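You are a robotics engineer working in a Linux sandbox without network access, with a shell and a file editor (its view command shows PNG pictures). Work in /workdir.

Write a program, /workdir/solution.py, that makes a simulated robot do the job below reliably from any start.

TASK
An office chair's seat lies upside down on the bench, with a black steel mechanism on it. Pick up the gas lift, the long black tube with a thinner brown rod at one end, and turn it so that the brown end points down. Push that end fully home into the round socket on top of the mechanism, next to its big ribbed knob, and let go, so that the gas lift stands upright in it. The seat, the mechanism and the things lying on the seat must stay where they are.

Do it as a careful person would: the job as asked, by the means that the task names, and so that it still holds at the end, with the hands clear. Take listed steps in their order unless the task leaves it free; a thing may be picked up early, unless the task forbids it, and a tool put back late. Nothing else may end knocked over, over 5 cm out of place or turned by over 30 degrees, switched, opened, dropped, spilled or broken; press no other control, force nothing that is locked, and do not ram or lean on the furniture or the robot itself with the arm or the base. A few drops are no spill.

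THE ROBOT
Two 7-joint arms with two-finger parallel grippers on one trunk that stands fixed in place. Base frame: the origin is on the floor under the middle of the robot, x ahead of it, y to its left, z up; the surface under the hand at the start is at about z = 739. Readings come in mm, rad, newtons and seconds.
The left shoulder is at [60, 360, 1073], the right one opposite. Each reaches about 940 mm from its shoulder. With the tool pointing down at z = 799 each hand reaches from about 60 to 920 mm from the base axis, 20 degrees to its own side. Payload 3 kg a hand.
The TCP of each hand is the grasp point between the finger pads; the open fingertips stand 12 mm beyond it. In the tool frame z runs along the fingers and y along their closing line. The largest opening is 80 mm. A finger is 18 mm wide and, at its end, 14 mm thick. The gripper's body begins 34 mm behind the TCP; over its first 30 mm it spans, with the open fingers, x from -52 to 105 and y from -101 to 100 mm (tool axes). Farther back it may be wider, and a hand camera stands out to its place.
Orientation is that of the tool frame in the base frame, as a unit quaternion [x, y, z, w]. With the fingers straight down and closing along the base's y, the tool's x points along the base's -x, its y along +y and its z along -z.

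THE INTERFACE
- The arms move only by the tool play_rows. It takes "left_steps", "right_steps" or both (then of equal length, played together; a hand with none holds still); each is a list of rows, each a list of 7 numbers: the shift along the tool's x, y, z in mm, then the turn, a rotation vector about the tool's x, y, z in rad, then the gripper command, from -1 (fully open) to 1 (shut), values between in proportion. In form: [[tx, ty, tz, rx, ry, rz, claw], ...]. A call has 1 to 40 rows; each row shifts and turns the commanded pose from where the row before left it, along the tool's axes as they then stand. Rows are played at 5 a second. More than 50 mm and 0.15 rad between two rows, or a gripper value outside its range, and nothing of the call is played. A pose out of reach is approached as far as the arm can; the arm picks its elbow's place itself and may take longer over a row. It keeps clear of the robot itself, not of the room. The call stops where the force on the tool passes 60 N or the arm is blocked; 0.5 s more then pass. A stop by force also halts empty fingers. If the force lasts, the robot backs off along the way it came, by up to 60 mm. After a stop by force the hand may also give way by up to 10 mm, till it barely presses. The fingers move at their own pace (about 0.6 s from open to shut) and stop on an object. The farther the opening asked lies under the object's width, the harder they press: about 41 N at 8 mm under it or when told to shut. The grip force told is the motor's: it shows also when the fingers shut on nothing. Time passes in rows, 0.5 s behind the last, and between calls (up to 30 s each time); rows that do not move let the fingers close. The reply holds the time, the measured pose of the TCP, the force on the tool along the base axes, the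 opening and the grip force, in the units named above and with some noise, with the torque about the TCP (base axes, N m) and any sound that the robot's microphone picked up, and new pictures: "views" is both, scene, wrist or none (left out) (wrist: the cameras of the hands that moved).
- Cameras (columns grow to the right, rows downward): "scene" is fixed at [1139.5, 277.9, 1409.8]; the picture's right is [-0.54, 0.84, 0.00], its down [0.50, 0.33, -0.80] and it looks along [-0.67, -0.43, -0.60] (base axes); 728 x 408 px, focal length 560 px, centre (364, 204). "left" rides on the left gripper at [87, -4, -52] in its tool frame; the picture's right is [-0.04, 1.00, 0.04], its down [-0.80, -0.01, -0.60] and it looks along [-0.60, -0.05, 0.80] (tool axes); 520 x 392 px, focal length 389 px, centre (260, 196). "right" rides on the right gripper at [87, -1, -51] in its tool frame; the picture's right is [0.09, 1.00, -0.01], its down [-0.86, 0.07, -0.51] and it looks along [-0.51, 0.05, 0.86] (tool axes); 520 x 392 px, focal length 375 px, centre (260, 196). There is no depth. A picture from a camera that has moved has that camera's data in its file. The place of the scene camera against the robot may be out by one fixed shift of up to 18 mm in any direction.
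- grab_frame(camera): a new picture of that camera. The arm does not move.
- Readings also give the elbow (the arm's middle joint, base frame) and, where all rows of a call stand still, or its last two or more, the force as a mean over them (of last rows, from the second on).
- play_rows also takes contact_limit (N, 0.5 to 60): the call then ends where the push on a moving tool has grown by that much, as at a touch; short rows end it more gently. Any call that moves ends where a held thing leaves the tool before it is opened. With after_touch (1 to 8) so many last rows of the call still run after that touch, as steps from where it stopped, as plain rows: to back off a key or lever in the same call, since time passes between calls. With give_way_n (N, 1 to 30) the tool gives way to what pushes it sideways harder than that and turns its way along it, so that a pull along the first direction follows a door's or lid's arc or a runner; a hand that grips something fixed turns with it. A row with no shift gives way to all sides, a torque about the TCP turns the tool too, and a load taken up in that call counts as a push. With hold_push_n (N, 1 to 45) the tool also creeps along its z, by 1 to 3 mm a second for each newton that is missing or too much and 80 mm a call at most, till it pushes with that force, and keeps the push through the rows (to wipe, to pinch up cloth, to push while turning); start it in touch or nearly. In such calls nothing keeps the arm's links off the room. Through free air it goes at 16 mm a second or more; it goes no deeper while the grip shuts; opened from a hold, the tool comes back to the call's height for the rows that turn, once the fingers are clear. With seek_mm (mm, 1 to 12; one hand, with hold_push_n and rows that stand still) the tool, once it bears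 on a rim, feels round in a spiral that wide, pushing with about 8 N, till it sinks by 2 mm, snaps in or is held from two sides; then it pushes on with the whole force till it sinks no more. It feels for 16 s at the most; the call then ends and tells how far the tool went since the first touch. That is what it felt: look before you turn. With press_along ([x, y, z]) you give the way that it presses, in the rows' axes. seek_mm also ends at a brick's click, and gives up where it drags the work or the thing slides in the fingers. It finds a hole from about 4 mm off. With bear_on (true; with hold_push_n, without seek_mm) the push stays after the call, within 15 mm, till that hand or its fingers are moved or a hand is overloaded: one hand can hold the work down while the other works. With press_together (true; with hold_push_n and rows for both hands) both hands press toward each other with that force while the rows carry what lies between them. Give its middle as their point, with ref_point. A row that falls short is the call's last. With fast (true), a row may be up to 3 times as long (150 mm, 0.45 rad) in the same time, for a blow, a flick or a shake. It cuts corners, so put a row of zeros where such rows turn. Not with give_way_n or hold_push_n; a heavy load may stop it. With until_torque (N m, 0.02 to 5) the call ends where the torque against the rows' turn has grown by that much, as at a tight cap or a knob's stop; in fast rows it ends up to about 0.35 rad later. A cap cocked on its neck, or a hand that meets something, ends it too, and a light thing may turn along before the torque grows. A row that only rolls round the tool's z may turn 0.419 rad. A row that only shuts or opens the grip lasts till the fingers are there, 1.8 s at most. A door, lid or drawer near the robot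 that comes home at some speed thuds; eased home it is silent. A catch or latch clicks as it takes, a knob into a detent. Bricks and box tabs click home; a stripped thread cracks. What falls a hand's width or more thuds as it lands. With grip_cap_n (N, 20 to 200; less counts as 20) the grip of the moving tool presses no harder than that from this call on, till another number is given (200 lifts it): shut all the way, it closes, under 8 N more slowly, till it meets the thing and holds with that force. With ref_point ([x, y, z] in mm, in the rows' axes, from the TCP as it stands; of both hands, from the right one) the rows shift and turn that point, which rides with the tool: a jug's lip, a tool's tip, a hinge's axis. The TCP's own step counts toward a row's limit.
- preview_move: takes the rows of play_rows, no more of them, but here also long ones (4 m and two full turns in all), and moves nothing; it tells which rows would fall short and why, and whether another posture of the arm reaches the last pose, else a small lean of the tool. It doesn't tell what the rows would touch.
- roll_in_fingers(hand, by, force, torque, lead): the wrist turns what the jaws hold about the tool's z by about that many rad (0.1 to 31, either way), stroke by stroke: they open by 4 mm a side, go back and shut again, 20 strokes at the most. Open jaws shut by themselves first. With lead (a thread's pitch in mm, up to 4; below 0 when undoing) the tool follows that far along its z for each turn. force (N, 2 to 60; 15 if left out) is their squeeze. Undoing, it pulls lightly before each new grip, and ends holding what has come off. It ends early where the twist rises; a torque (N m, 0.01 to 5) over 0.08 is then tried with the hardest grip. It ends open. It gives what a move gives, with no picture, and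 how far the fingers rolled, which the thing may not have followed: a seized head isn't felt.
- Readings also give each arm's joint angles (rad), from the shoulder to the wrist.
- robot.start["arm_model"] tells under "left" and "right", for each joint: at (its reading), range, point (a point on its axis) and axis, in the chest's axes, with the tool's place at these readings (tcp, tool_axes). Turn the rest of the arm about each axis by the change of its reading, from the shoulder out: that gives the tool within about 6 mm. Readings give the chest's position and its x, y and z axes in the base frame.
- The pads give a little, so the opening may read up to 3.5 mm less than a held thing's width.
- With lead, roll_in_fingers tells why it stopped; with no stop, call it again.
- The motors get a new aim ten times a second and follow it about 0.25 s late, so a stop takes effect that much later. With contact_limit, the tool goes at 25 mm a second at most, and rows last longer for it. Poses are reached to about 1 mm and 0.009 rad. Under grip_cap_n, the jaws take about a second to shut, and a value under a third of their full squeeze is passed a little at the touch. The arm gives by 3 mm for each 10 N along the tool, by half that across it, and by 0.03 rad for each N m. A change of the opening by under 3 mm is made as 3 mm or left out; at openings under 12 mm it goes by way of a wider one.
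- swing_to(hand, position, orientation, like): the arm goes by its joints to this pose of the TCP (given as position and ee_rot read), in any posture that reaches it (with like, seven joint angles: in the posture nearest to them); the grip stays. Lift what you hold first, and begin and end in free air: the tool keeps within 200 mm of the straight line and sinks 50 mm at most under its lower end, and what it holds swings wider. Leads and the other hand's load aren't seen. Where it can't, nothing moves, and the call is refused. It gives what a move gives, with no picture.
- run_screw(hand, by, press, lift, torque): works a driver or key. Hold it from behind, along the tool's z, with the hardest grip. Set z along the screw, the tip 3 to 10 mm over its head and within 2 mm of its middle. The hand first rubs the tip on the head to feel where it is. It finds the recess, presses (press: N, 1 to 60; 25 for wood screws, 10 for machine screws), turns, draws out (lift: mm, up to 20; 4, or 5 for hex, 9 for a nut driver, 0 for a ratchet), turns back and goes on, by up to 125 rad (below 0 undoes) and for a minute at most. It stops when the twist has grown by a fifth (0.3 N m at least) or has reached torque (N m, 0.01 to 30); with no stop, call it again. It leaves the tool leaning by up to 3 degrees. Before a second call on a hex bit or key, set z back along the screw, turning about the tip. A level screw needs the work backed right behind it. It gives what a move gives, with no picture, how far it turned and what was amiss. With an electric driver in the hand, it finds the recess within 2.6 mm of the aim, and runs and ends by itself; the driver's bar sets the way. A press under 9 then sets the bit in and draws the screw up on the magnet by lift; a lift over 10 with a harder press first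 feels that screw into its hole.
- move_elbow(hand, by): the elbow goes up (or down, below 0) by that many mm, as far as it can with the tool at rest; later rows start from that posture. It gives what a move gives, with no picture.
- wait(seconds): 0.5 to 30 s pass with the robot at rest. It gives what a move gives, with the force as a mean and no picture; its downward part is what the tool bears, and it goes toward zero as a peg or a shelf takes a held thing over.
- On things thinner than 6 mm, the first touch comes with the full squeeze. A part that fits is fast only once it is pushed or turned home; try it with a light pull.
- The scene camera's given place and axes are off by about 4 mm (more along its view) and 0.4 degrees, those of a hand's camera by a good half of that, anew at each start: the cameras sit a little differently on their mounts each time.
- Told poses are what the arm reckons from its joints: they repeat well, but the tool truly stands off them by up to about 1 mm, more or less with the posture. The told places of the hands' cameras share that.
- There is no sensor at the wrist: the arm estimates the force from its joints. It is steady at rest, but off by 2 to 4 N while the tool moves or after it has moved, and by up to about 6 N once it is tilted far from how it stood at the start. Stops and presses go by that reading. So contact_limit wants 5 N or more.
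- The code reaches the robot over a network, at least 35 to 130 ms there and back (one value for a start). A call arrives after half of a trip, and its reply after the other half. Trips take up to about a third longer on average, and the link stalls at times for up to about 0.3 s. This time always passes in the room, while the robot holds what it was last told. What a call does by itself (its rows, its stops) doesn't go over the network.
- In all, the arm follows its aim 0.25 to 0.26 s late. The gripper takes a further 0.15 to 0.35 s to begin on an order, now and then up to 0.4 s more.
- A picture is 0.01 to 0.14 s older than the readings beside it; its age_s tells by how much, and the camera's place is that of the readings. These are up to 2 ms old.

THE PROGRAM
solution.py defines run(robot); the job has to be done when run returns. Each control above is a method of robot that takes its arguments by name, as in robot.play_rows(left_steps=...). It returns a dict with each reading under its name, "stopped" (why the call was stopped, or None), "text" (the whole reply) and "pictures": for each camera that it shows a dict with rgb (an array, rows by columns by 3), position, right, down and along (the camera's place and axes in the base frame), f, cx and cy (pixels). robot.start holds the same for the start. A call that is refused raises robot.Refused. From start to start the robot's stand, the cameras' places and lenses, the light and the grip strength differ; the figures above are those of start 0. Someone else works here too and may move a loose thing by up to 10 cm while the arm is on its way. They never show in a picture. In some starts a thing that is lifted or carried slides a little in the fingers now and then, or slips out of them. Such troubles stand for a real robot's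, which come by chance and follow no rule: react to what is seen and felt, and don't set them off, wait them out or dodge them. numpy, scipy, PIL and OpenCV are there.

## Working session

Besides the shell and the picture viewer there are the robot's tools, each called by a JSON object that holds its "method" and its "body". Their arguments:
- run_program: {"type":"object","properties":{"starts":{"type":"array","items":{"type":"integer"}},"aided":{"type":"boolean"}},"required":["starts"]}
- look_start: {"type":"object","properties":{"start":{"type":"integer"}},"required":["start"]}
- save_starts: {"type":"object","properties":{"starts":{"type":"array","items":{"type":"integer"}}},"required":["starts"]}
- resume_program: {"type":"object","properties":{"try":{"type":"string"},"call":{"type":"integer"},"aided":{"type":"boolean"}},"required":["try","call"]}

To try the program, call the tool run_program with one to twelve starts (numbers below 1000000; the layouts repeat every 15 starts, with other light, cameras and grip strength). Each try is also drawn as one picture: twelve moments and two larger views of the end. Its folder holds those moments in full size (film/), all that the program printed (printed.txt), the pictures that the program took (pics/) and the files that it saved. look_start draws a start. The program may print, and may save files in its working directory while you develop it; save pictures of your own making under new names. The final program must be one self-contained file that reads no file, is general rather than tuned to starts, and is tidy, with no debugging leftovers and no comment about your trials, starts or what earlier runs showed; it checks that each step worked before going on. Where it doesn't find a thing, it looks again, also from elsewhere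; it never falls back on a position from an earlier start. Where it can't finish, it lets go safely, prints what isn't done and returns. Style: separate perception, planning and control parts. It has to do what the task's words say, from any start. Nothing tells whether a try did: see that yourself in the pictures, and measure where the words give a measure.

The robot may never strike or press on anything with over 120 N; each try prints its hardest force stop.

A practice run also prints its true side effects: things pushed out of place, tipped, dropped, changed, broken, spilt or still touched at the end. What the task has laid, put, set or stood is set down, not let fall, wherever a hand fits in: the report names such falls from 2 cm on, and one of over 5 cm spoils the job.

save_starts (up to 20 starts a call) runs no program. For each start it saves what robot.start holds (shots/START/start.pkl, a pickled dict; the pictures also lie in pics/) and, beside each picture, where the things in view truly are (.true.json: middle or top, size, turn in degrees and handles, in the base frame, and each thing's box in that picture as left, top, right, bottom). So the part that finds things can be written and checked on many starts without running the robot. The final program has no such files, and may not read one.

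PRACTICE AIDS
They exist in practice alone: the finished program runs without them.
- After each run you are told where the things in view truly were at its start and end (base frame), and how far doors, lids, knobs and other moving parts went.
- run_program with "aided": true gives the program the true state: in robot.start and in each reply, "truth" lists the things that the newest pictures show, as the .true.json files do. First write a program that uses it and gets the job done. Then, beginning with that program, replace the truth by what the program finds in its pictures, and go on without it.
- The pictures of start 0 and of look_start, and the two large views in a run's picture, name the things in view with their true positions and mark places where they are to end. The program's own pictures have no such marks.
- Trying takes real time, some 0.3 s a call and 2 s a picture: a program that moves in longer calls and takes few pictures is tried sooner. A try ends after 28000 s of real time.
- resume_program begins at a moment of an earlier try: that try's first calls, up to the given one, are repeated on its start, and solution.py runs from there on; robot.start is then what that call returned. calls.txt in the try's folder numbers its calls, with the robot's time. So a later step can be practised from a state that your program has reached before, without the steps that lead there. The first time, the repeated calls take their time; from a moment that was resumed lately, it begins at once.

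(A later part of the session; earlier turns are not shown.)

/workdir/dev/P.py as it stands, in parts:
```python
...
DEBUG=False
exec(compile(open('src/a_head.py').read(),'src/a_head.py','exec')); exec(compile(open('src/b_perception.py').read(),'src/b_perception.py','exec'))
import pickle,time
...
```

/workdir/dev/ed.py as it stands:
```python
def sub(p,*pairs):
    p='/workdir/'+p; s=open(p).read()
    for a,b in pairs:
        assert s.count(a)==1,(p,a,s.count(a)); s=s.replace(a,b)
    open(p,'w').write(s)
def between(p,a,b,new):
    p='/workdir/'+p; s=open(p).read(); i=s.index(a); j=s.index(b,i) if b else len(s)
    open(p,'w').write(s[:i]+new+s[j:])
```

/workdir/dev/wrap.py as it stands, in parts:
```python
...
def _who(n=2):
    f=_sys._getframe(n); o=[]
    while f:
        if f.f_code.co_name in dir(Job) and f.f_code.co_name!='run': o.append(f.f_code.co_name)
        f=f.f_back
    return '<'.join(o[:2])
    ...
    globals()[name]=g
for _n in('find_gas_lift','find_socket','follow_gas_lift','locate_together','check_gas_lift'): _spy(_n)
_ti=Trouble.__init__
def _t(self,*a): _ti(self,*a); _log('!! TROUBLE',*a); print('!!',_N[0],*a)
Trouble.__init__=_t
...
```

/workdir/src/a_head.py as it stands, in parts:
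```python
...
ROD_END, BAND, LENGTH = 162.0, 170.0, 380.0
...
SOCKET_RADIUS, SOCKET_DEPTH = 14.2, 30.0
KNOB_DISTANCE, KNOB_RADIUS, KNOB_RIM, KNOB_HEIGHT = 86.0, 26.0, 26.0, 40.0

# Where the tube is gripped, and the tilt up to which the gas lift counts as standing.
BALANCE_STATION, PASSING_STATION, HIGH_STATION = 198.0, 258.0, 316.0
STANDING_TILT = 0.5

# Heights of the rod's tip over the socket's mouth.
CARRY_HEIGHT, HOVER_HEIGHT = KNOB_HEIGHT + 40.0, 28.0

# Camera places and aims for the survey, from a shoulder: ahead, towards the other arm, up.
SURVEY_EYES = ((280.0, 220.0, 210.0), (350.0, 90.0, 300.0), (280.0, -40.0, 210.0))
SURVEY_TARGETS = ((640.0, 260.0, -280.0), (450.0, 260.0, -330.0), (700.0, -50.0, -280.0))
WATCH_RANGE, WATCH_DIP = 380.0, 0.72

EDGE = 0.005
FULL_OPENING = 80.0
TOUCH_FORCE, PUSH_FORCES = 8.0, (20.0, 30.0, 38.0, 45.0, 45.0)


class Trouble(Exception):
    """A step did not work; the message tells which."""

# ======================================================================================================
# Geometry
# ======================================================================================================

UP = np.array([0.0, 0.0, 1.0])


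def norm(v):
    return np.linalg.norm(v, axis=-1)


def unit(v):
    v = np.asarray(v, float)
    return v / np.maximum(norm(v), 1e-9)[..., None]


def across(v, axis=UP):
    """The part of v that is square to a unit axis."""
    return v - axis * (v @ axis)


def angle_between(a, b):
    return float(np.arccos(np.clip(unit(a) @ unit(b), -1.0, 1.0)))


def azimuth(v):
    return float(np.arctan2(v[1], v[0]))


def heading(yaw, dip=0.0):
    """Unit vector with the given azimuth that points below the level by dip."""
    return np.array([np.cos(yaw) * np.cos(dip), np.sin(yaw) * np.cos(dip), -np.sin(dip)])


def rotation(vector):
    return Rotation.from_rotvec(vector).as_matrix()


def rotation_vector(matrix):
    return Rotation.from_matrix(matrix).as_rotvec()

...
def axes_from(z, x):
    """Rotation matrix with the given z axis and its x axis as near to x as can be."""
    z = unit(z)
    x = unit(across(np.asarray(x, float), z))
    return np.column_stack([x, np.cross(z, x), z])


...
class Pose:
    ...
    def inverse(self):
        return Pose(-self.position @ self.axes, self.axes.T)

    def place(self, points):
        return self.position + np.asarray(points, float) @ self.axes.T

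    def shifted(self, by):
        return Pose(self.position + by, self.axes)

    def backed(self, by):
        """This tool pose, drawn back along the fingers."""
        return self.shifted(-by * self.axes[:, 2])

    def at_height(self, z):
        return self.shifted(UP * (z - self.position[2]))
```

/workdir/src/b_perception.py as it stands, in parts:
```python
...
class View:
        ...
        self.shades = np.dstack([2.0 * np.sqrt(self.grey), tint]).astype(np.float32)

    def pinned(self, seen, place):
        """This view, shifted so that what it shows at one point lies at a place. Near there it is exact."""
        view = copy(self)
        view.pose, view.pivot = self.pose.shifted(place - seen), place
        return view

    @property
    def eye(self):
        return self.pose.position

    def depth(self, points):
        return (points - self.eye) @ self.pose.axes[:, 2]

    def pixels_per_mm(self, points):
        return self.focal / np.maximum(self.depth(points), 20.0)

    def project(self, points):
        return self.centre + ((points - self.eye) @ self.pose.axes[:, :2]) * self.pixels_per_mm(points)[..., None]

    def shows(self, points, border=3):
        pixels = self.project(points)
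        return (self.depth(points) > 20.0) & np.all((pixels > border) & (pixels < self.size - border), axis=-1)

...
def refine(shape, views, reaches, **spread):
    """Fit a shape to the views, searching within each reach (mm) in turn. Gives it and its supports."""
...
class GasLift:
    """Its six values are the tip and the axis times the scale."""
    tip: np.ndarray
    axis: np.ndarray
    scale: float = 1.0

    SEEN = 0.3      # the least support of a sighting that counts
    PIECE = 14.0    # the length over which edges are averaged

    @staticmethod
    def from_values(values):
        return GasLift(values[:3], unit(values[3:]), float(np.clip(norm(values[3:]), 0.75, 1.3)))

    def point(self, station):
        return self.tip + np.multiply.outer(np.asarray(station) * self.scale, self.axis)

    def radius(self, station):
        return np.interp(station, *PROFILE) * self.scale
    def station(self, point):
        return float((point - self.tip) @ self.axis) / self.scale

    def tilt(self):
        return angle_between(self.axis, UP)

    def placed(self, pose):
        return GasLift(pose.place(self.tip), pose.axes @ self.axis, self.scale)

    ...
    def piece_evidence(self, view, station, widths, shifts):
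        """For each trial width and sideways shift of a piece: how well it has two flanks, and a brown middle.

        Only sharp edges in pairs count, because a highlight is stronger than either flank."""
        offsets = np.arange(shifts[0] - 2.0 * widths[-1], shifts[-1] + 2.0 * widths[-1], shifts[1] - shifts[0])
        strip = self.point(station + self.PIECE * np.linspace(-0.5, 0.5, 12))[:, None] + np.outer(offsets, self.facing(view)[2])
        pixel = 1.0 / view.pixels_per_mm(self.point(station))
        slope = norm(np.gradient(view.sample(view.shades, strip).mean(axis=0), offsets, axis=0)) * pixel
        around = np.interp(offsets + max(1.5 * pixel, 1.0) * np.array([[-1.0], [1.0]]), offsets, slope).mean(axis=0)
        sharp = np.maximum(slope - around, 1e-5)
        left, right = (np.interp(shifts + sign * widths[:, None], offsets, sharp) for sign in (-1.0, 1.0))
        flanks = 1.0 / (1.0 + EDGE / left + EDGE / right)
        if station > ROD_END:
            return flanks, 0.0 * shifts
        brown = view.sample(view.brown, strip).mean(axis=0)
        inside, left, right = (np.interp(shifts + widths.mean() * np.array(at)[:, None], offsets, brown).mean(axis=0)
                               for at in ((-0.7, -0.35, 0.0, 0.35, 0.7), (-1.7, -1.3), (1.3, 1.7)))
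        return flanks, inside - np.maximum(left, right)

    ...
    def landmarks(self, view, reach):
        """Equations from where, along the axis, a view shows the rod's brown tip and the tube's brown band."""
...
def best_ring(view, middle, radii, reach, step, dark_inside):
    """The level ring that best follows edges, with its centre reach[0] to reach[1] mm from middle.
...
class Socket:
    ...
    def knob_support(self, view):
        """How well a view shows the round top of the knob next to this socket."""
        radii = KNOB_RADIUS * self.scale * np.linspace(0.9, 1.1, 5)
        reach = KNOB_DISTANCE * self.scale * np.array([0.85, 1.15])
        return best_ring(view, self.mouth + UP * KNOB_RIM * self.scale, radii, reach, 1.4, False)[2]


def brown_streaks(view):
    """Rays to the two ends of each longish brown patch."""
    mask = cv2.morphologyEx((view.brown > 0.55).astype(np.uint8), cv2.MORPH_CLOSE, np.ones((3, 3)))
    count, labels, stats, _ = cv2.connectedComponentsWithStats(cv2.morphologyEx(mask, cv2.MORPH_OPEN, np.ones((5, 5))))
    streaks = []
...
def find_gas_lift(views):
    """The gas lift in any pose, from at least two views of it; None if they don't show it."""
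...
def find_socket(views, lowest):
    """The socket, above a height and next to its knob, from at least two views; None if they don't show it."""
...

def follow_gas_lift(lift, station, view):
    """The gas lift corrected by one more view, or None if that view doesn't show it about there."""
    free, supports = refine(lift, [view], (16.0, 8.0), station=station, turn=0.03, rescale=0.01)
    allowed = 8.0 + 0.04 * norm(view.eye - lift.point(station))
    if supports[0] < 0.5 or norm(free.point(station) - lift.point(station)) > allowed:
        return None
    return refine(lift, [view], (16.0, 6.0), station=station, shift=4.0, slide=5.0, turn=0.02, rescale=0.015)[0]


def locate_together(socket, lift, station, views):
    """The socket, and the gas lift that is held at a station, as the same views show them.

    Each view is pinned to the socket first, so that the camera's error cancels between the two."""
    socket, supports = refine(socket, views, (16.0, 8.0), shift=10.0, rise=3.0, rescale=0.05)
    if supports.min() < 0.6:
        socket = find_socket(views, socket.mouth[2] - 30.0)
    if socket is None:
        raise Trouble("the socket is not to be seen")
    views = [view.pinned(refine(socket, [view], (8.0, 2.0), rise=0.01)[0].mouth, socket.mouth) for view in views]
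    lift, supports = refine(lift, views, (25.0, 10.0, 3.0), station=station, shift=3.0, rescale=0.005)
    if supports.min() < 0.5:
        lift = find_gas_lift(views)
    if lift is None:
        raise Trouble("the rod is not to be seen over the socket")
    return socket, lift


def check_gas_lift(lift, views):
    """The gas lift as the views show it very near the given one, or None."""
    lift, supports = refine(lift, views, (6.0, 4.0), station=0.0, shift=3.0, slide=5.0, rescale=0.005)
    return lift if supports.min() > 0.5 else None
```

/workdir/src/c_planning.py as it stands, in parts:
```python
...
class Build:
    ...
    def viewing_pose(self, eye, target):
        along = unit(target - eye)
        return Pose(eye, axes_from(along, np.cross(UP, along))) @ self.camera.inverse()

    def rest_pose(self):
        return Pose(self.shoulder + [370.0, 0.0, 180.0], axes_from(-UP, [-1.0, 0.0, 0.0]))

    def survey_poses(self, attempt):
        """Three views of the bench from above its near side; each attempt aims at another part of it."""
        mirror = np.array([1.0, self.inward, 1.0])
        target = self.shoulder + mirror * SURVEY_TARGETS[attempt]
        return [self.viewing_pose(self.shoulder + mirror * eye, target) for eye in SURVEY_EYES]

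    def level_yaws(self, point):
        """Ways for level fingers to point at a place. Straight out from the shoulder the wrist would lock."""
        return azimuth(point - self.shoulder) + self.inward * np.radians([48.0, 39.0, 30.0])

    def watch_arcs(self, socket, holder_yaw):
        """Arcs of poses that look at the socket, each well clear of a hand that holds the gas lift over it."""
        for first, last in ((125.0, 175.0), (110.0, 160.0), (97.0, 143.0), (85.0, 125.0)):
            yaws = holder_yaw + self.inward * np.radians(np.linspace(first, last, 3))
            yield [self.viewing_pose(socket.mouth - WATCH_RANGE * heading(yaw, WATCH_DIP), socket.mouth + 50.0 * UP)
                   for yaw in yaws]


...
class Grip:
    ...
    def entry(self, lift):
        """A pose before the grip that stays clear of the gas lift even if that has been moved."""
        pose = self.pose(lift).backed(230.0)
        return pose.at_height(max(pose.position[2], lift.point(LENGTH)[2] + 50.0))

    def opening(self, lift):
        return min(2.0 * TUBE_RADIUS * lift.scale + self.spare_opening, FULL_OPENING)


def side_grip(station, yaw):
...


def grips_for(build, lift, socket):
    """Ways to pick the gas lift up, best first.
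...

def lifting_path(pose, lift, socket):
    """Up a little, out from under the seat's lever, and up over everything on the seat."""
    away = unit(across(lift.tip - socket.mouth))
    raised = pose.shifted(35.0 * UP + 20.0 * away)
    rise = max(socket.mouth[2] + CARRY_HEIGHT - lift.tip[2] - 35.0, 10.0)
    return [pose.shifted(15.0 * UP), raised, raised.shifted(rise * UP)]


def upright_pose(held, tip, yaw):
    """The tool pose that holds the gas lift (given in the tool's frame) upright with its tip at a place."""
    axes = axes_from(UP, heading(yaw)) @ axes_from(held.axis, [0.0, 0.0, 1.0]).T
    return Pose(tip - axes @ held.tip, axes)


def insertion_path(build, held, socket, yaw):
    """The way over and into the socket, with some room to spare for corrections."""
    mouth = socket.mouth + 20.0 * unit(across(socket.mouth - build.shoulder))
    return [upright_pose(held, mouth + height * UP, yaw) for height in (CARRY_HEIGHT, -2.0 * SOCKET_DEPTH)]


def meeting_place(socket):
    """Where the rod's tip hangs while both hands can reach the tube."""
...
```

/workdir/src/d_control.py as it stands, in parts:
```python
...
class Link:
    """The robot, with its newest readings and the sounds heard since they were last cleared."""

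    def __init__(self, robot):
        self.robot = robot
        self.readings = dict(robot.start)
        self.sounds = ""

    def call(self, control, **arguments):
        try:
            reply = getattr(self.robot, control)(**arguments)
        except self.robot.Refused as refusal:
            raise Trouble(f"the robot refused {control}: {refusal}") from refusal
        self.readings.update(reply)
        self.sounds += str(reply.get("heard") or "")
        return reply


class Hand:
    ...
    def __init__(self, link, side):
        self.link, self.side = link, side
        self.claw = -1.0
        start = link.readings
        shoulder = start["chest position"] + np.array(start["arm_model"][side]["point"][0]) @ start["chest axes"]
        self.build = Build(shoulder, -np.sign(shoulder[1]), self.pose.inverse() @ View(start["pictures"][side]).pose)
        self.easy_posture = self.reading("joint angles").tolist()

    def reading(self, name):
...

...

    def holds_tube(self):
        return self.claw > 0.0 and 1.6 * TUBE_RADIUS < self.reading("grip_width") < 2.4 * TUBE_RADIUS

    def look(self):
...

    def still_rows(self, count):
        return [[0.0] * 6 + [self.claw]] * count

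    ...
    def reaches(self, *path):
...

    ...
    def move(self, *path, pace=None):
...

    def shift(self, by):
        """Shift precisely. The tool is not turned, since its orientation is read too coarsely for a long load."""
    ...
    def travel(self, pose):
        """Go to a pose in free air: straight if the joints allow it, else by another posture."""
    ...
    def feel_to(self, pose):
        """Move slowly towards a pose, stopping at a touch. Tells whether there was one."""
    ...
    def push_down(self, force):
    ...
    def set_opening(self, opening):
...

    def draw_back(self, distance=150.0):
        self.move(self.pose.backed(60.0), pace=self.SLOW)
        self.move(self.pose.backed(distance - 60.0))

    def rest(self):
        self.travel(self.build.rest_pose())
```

View /workdir/dev/o.png

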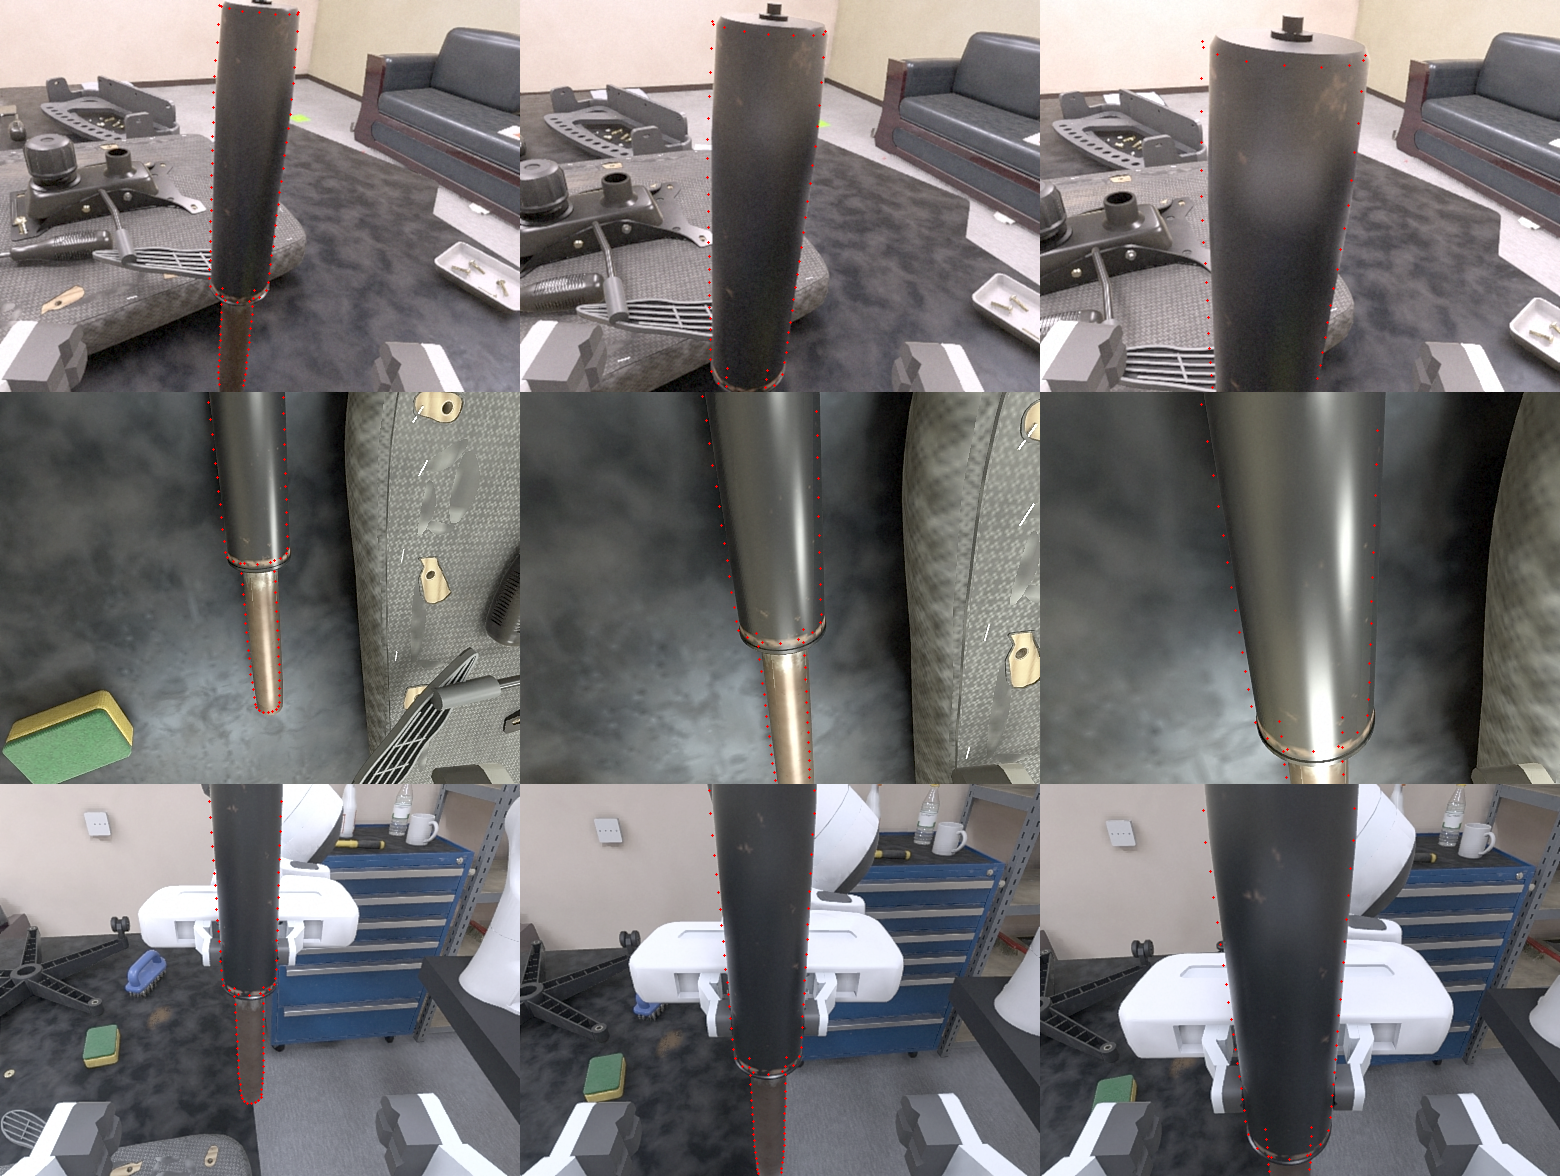

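```bash
cd /workdir && cat > /tmp/ed1.py <<'EOF'
import sys; sys.path.insert(0,'dev')
from ed import *
sub('src/a_head.py',
('''EDGE = 0.005
FULL_OPENING = 80.0
TOUCH_FORCE, PUSH_FORCES = 8.0, (20.0, 30.0, 38.0, 45.0, 45.0)
''','''FULL_OPENING = 80.0
TOUCH_FORCE, PUSH_FORCES = 8.0, (20.0, 26.0, 32.0, 38.0, 45.0)
ATTEMPTS = 7
'''))
sub('src/b_perception.py',
('''    PIECE = 14.0    # the length over which edges are averaged
''','''    PIECE = 14.0    # the length over which edges are averaged
    EDGE = 0.005    # the change of shade, per pixel, of a faint edge
'''),
('1.0 + EDGE / left + EDGE / right','1.0 + self.EDGE / left + self.EDGE / right'),
('''        return best_ring(view, self.mouth + UP * KNOB_RIM * self.scale, radii, reach, 1.4, False)[2]
''','''        return best_ring(view, self.mouth + UP * KNOB_RIM * self.scale, radii, reach, 1.4, False)[2]

    def has_in_it(self, lift, share=0.5):
        """Whether the gas lift stands in this socket, at least by a share of its depth."""
        return (norm(across(lift.tip - self.mouth)) < SOCKET_RADIUS and lift.tilt() < UPRIGHT_TILT
                and self.mouth[2] - lift.tip[2] > share * SOCKET_DEPTH * lift.scale)
'''))
sub('src/a_head.py',
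('''# Where the tube is gripped, and the tilt up to which the gas lift counts as standing.''','''# Where the tube is gripped, and the tilts up to which the gas lift counts as standing and as upright.'''),
('STANDING_TILT = 0.5','STANDING_TILT, UPRIGHT_TILT = 0.5, 0.08'))
between('src/b_perception.py','def follow_gas_lift',None,'''def follow_gas_lift(lift, station, view):
    """The gas lift corrected by one more view, or None if that view doesn't show it about there."""
    free, supports = refine(lift, [view], (16.0, 8.0), station=station, turn=0.03, rescale=0.01)
    allowed = 7.0 + 0.03 * norm(view.eye - lift.point(station))
    band_missing = view.shows(free.point(BAND - 30.0), border=10) and not free.landmarks(view, 15.0)
    if supports[0] < 0.6 or band_missing or norm(free.point(station) - lift.point(station)) > allowed:
        return None
    return refine(lift, [view], (16.0, 6.0), station=station, shift=4.0, slide=5.0, turn=0.02, rescale=0.015)[0]


def locate_held(lift, station, views):
    """The gas lift that is held at a station, where it may have slid or swung in the fingers."""
    lift, supports = refine(lift, views, (25.0, 10.0, 4.0), station=station, shift=3.0, rescale=0.005)
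    if supports.min() < 0.5:
        lift = find_gas_lift(views)
    if lift is None:
        raise Trouble("the gas lift is not to be seen in the hand")
    return lift


def locate_together(socket, lift, station, views):
    """The socket, and the gas lift that is held at a station, as the same views show them.

    Each view is pinned to the socket first, so that the camera's error cancels between the two."""
    socket, supports = refine(socket, views, (16.0, 8.0), shift=10.0, rise=3.0, rescale=0.05)
    if supports.min() < 0.6:
        socket = find_socket(views, socket.mouth[2] - 30.0)
    if socket is None:
        raise Trouble("the socket is not to be seen")
    views = [view.pinned(refine(socket, [view], (8.0, 2.0), rise=0.01)[0].mouth, socket.mouth) for view in views]
    return socket, locate_held(lift, station, views)


def check_gas_lift(lift, views):
    """The gas lift as the views show it very near the given one, or None."""
    lift, supports = refine(lift, views, (12.0, 5.0), station=0.0, shift=3.0, slide=5.0, rescale=0.005)
    return lift if supports.min() > 0.5 else None
''')
sub('src/c_planning.py',
('''    def watch_arcs(self, socket, holder_yaw):''','''    def poses_around(self, point, yaws, dip):
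        """Poses from which the camera shows a point and what is above it."""
        return [self.viewing_pose(point - WATCH_RANGE * heading(yaw, dip), point + 50.0 * UP) for yaw in yaws]

    def watch_arcs(self, socket, holder_yaw):'''),
('''            yaws = holder_yaw + self.inward * np.radians(np.linspace(first, last, 3))
            yield [self.viewing_pose(socket.mouth - WATCH_RANGE * heading(yaw, WATCH_DIP), socket.mouth + 50.0 * UP)
                   for yaw in yaws]
''','''            yield self.poses_around(socket.mouth, holder_yaw + self.inward * np.radians(np.linspace(first, last, 3)), WATCH_DIP)
'''))
between('src/c_planning.py','def lifting_path','def insertion_path','''def lifting_path(pose, lift, socket):
    """Up a little, out from under the seat's lever, and up over everything on the seat."""
    away = unit(across(lift.tip - socket.mouth))
    raised = pose.shifted(35.0 * UP + 20.0 * away)
    rise = max(socket.mouth[2] + CARRY_HEIGHT - lift.tip[2] - 35.0, 10.0)
    return [pose.shifted(15.0 * UP), raised, raised.shifted(rise * UP)]


def holding_pose(held, tip, axis, way):
    """The tool pose, with the fingers pointing a way, that puts the held gas lift (in the tool's frame) at a place."""
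    axes = axes_from(axis, way) @ axes_from(held.axis, [0.0, 0.0, 1.0]).T
    return Pose(tip - axes @ held.tip, axes)


def upright_pose(held, tip, yaw):
    return holding_pose(held, tip, UP, heading(yaw))


''')
sub('src/d_control.py',
('''the sounds heard since they were last cleared."""''','''all the sounds heard so far."""'''),
('''        self.claw = -1.0
''','''        self.claw = -1.0
        self.grip_opening = None    # the opening that frees the tube, while the fingers are at or around it
'''),
('''    def holds_tube(self):''','''    @property
    def yaw(self):
        return azimuth(self.pose.axes[:, 2])

    def holds_tube(self):'''),
('''    def still_rows(self, count):''','''    def look_from(self, poses):
        views = []
        for pose in poses:
            self.travel(pose)
            views.append(self.look())
        return views

    def still_rows(self, count):'''))
between('src/d_control.py','    def draw_back','    def rest','''    def withdraw(self, distance):
        """If the fingers are at the tube, open them and draw them straight back from it."""
        if self.grip_opening is not None:
            self.set_opening(self.grip_opening)
            self.move(self.pose.backed(60.0), pace=self.SLOW)
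            self.grip_opening = None
            self.move(self.pose.backed(distance - 60.0))

''')
open('src/e_job.py','w').write('''

# ======================================================================================================
# The job
# ======================================================================================================

class Job:
    def __init__(self, robot):
        self.link = Link(robot)
        self.hands = [Hand(self.link, "right"), Hand(self.link, "left")]
        self.holder, self.watcher = self.hands
        self.socket = None
        self.held = None            # the gas lift in the frame of the holder's tool
        self.origin = None          # the hand that picked it up, its grip, and how it was found
        self.watch_arc = None       # the watcher stands at its first pose

    def held_lift(self):
        return self.held.placed(self.holder.pose)

    def held_station(self):
        return self.held.station(np.zeros(3))

    def snapped(self):
        return "snap" in self.link.sounds

    def step_back(self):
        """The hands may start close to a standing gas lift, so they first go straight towards the trunk."""
        for hand in self.hands:
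            hand.move(hand.pose.shifted([min(hand.build.rest_pose().position[0] - hand.pose.position[0], 0.0), 0.0, 0.0]))

    def survey(self):
        """Find the socket and the gas lift, looking elsewhere until both are seen."""
        self.step_back()
        views = []
        for attempt in range(len(SURVEY_TARGETS)):
            for hand in self.hands:
                views += hand.look_from(hand.build.survey_poses(attempt))
            lift = find_gas_lift(views[-6:])
            if lift and self.socket and self.socket.has_in_it(lift):
                return lift
            socket = lift and find_socket(views, lift.tip[2])
            if socket:
                self.socket = socket
                return lift
        raise Trouble("the gas lift and the socket were not both found")

    def take(self, hand, lift, grip):
        """Close a hand on the tube, checking on the way in that the gas lift is still where it was seen."""
        hand.set_opening(grip.opening(lift))
        for distance in grip.stand_offs:
            hand.move(grip.pose(lift).backed(distance))
            lift = follow_gas_lift(lift, grip.station, hand.look())
            if lift is None:
                hand.move(hand.pose.backed(grip.stand_offs[0] - distance))
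                raise Trouble("the gas lift is no longer where it was seen")
        hand.grip_opening = grip.opening(lift)
        hand.feel_to(grip.pose(lift))
        if norm(hand.pose.position - grip.pose(lift).position) > 7.0:
            raise Trouble("the fingers met something on their way round the tube")
        hand.shut()
        seen = lift.placed(hand.pose.inverse())
        between_pads = np.array([1.0, 0.0, 1.0])
        self.held = GasLift(seen.tip * between_pads, unit(seen.axis * between_pads), seen.scale)

    def pick(self, lift):
        """Take hold of the gas lift with the nearest hand that reaches it."""
        for self.holder, self.watcher in sorted(permutations(self.hands),
                                                key=lambda pair: norm(pair[0].build.shoulder - lift.point(BAND))):
            for grip in grips_for(self.holder.build, lift, self.socket):
                if self.holder.reaches(grip.entry(lift), grip.pose(lift)):
                    self.watcher.rest()
                    self.holder.move(grip.entry(lift))
                    self.take(self.holder, lift, grip)
                    self.origin = self.holder, grip, self.held_lift()
                    return
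        raise Trouble("no hand reaches the gas lift")

    def raise_upright(self):
        """Hold the gas lift brown end down, higher than the things on the seat."""
        height = self.socket.mouth[2] + CARRY_HEIGHT
        if self.held_lift().tip[2] < height - 20.0:
            *off_the_bench, high = lifting_path(self.holder.pose, self.held_lift(), self.socket)
            self.holder.move(*off_the_bench, pace=Hand.SLOW)
            self.holder.move(high)
        if self.held_lift().tilt() > STANDING_TILT:
            tip = self.holder.pose.at_height(height).position
            self.holder.travel(upright_pose(self.held, tip, self.holder.build.level_yaws(tip)[0]))

    def pass_over(self, station):
        """Hand the upright gas lift to the other hand, which takes it from the opposite side."""
        giver, taker = self.holder, self.watcher
        yaw = giver.build.inward * np.pi / 2.0
        giver.move(upright_pose(self.held, meeting_place(self.socket), yaw))
        views = taker.look_from(taker.build.poses_around(self.held_lift().point(BAND), (-0.65 * yaw, -yaw), 0.6))
        lift = locate_held(self.held_lift(), self.held_station(), views)
        self.take(taker, lift, side_grip(station, -yaw))
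        self.holder, self.watcher = taker, giver
        giver.withdraw(230.0)
        giver.rest()

    def insertion_yaw(self):
        build = self.holder.build
        return next((yaw for yaw in build.level_yaws(self.socket.mouth)
                     if self.holder.reaches(*insertion_path(build, self.held, self.socket, yaw))), None)

    def bring_to_socket(self):
        yaw = self.insertion_yaw()
        if yaw is None and self.holder is self.origin[0]:
            self.pass_over(PASSING_STATION)
            yaw = self.insertion_yaw()
        if yaw is None:
            raise Trouble("no hand reaches the socket")
        self.holder.move(upright_pose(self.held, self.socket.mouth + CARRY_HEIGHT * UP, yaw))

    def watch(self):
        """Views of the socket from both ends of the watcher's arc."""
        if self.watch_arc is None:
            arcs = self.watcher.build.watch_arcs(self.socket, self.holder.yaw)
            self.watch_arc = next((arc for arc in arcs if self.watcher.reaches(*arc)), None)
            if self.watch_arc is None:
                raise Trouble("the free hand can't get a view of the socket")
            self.watcher.move(self.watch_arc[0])
        first = self.watcher.look()
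        self.watcher.move(*self.watch_arc[1:])
        self.watch_arc.reverse()
        return [first, self.watcher.look()]

    def line_up(self, offset):
        """Hold the rod upright just over the socket's mouth."""
        for _ in range(6):
            self.socket, lift = locate_together(self.socket, self.held_lift(), self.held_station(), self.watch())
            self.held = lift.placed(self.holder.pose.inverse())
            hover = self.socket.mouth + np.r_[offset, HOVER_HEIGHT]
            if lift.tilt() > 0.015 or norm(hover - lift.tip) > 15.0:
                pose = upright_pose(self.held, hover, self.holder.yaw)
                self.holder.move(pose.shifted(max(lift.tip[2] - hover[2], 0.0) * UP), pose, pace=Hand.SLOW)
                continue
            self.holder.shift(hover - lift.tip)
            if norm(across(hover - lift.tip)) < 3.0:
                return
        raise Trouble("the rod could not be lined up with the socket")

    def lower_into_socket(self):
        """Lower the rod by feel. If it lands on the rim, lift it, look again and aim a little differently."""
        for offset in AIM_OFFSETS:
            self.line_up(offset)
            hover = self.holder.pose
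            self.holder.feel_to(hover.shifted(-(HOVER_HEIGHT + SOCKET_DEPTH * self.held.scale + 4.0) * UP))
            if self.socket.has_in_it(self.held_lift()) or self.snapped():
                return
            self.holder.move(self.holder.pose.at_height(hover.position[2]), pace=Hand.SLOW)
        raise Trouble("the rod keeps landing on the socket's rim")

    def push_home(self):
        """Push until the rod snaps in. Held stiffly it binds, so before each push it settles in loosened fingers."""
        position, width = self.holder.pose.position, self.holder.reading("grip_width")
        for force in PUSH_FORCES:
            if self.snapped():
                return
            self.holder.set_opening(width + 10.0)
            self.holder.shift(position - self.holder.pose.position)
            self.holder.shut()
            self.holder.push_down(force)
            self.holder.push_down(TOUCH_FORCE)
        if not self.snapped():
            raise Trouble("the rod is in the socket but has not snapped home")

    def let_go(self):
        """Release the gas lift and see that it stands in the socket by itself."""
        lift = self.held_lift()
        self.holder.grip_opening = FULL_OPENING
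        self.holder.withdraw(150.0)
        lift = check_gas_lift(lift, self.watch())
        if lift is None or not self.socket.has_in_it(lift, share=0.7):
            raise Trouble("the gas lift is not seen standing in the socket")

    def carry_on(self):
        """Do what is left of the job."""
        if not self.holder.holds_tube():
            lift = self.survey()
            if self.snapped() and self.socket.has_in_it(lift):
                return
            self.pick(lift)
        if not (self.snapped() or self.socket.has_in_it(self.held_lift())):
            self.raise_upright()
            self.bring_to_socket()
            self.lower_into_socket()
        self.push_home()
        self.let_go()

    def clear_empty_hands(self):
        """Let things come to rest, and take each hand that holds nothing away from the work."""
        self.link.call("wait", seconds=1.0)
        self.watch_arc = None
        for hand in (self.watcher, self.holder):
            if hand is self.watcher or not hand.holds_tube():
                hand.withdraw(230.0)
                hand.rest()

    def put_back(self):
        """Set the gas lift down as it was found, with the hand that took it from there."""
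        picker, grip, lift = self.origin
        self.raise_upright()
        if self.holder is not picker:
            self.pass_over(grip.station)
        pose = holding_pose(self.held, lift.tip, lift.axis, grip.way)
        low, raised, high = lifting_path(pose, lift, self.socket)
        picker.move(picker.pose.shifted(across(high.position - picker.pose.position)))
        picker.travel(high)
        picker.move(raised, low)
        picker.feel_to(pose.shifted(-10.0 * UP))
        picker.grip_opening = grip.opening(lift)

    def give_up(self):
        """Let go safely: in the socket if the rod is in it, else where the gas lift came from."""
        self.clear_empty_hands()
        if self.holder.holds_tube():
            if not (self.snapped() or self.socket.has_in_it(self.held_lift())):
                self.put_back()
            self.holder.withdraw(230.0)


def run(robot):
    job = Job(robot)
    for attempt in range(ATTEMPTS):
        try:
            if attempt:
                job.clear_empty_hands()
            job.carry_on()
            print("Done: the gas lift stands in the socket, pushed home.")
            return
        except Trouble as trouble:
            print(f"Setback: {trouble}.")
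    try:
        job.give_up()
    except Trouble as trouble:
        print(f"The gas lift could not be put back: {trouble}.")
    print("Not done: the gas lift is not home in the socket.")
''')
sub('src/d_control.py',
('''    def withdraw(self''','''    def shut(self):
        self.set_opening(0.0)
        if not self.holds_tube():
            raise Trouble("the fingers did not get hold of the tube")

    def withdraw(self'''))
sub('src/a_head.py',
('''CARRY_HEIGHT, HOVER_HEIGHT = KNOB_HEIGHT + 40.0, 28.0
''','''CARRY_HEIGHT, HOVER_HEIGHT = KNOB_HEIGHT + 40.0, 28.0
AIM_OFFSETS = ((0.0, 0.0), (0.0, 0.0), (1.5, 0.0), (-1.5, 0.0), (0.0, 1.5), (0.0, -1.5))
'''),
("# Heights of the rod's tip over the socket's mouth.","# Heights of the rod's tip over the socket's mouth, and where it is aimed, try by try."))
sub('dev/wrap.py',("'locate_together',","'locate_together','locate_held',"),("; print('!!',_N[0],*a)",""),("in dir(Job) and f.f_code.co_name!='run'","in dir(Job) and f.f_code.co_name!='carry_on'"))
EOF
python /tmp/ed1.py && ./mk.sh dev/wrap.py
```

```text
1084 solution.py
```

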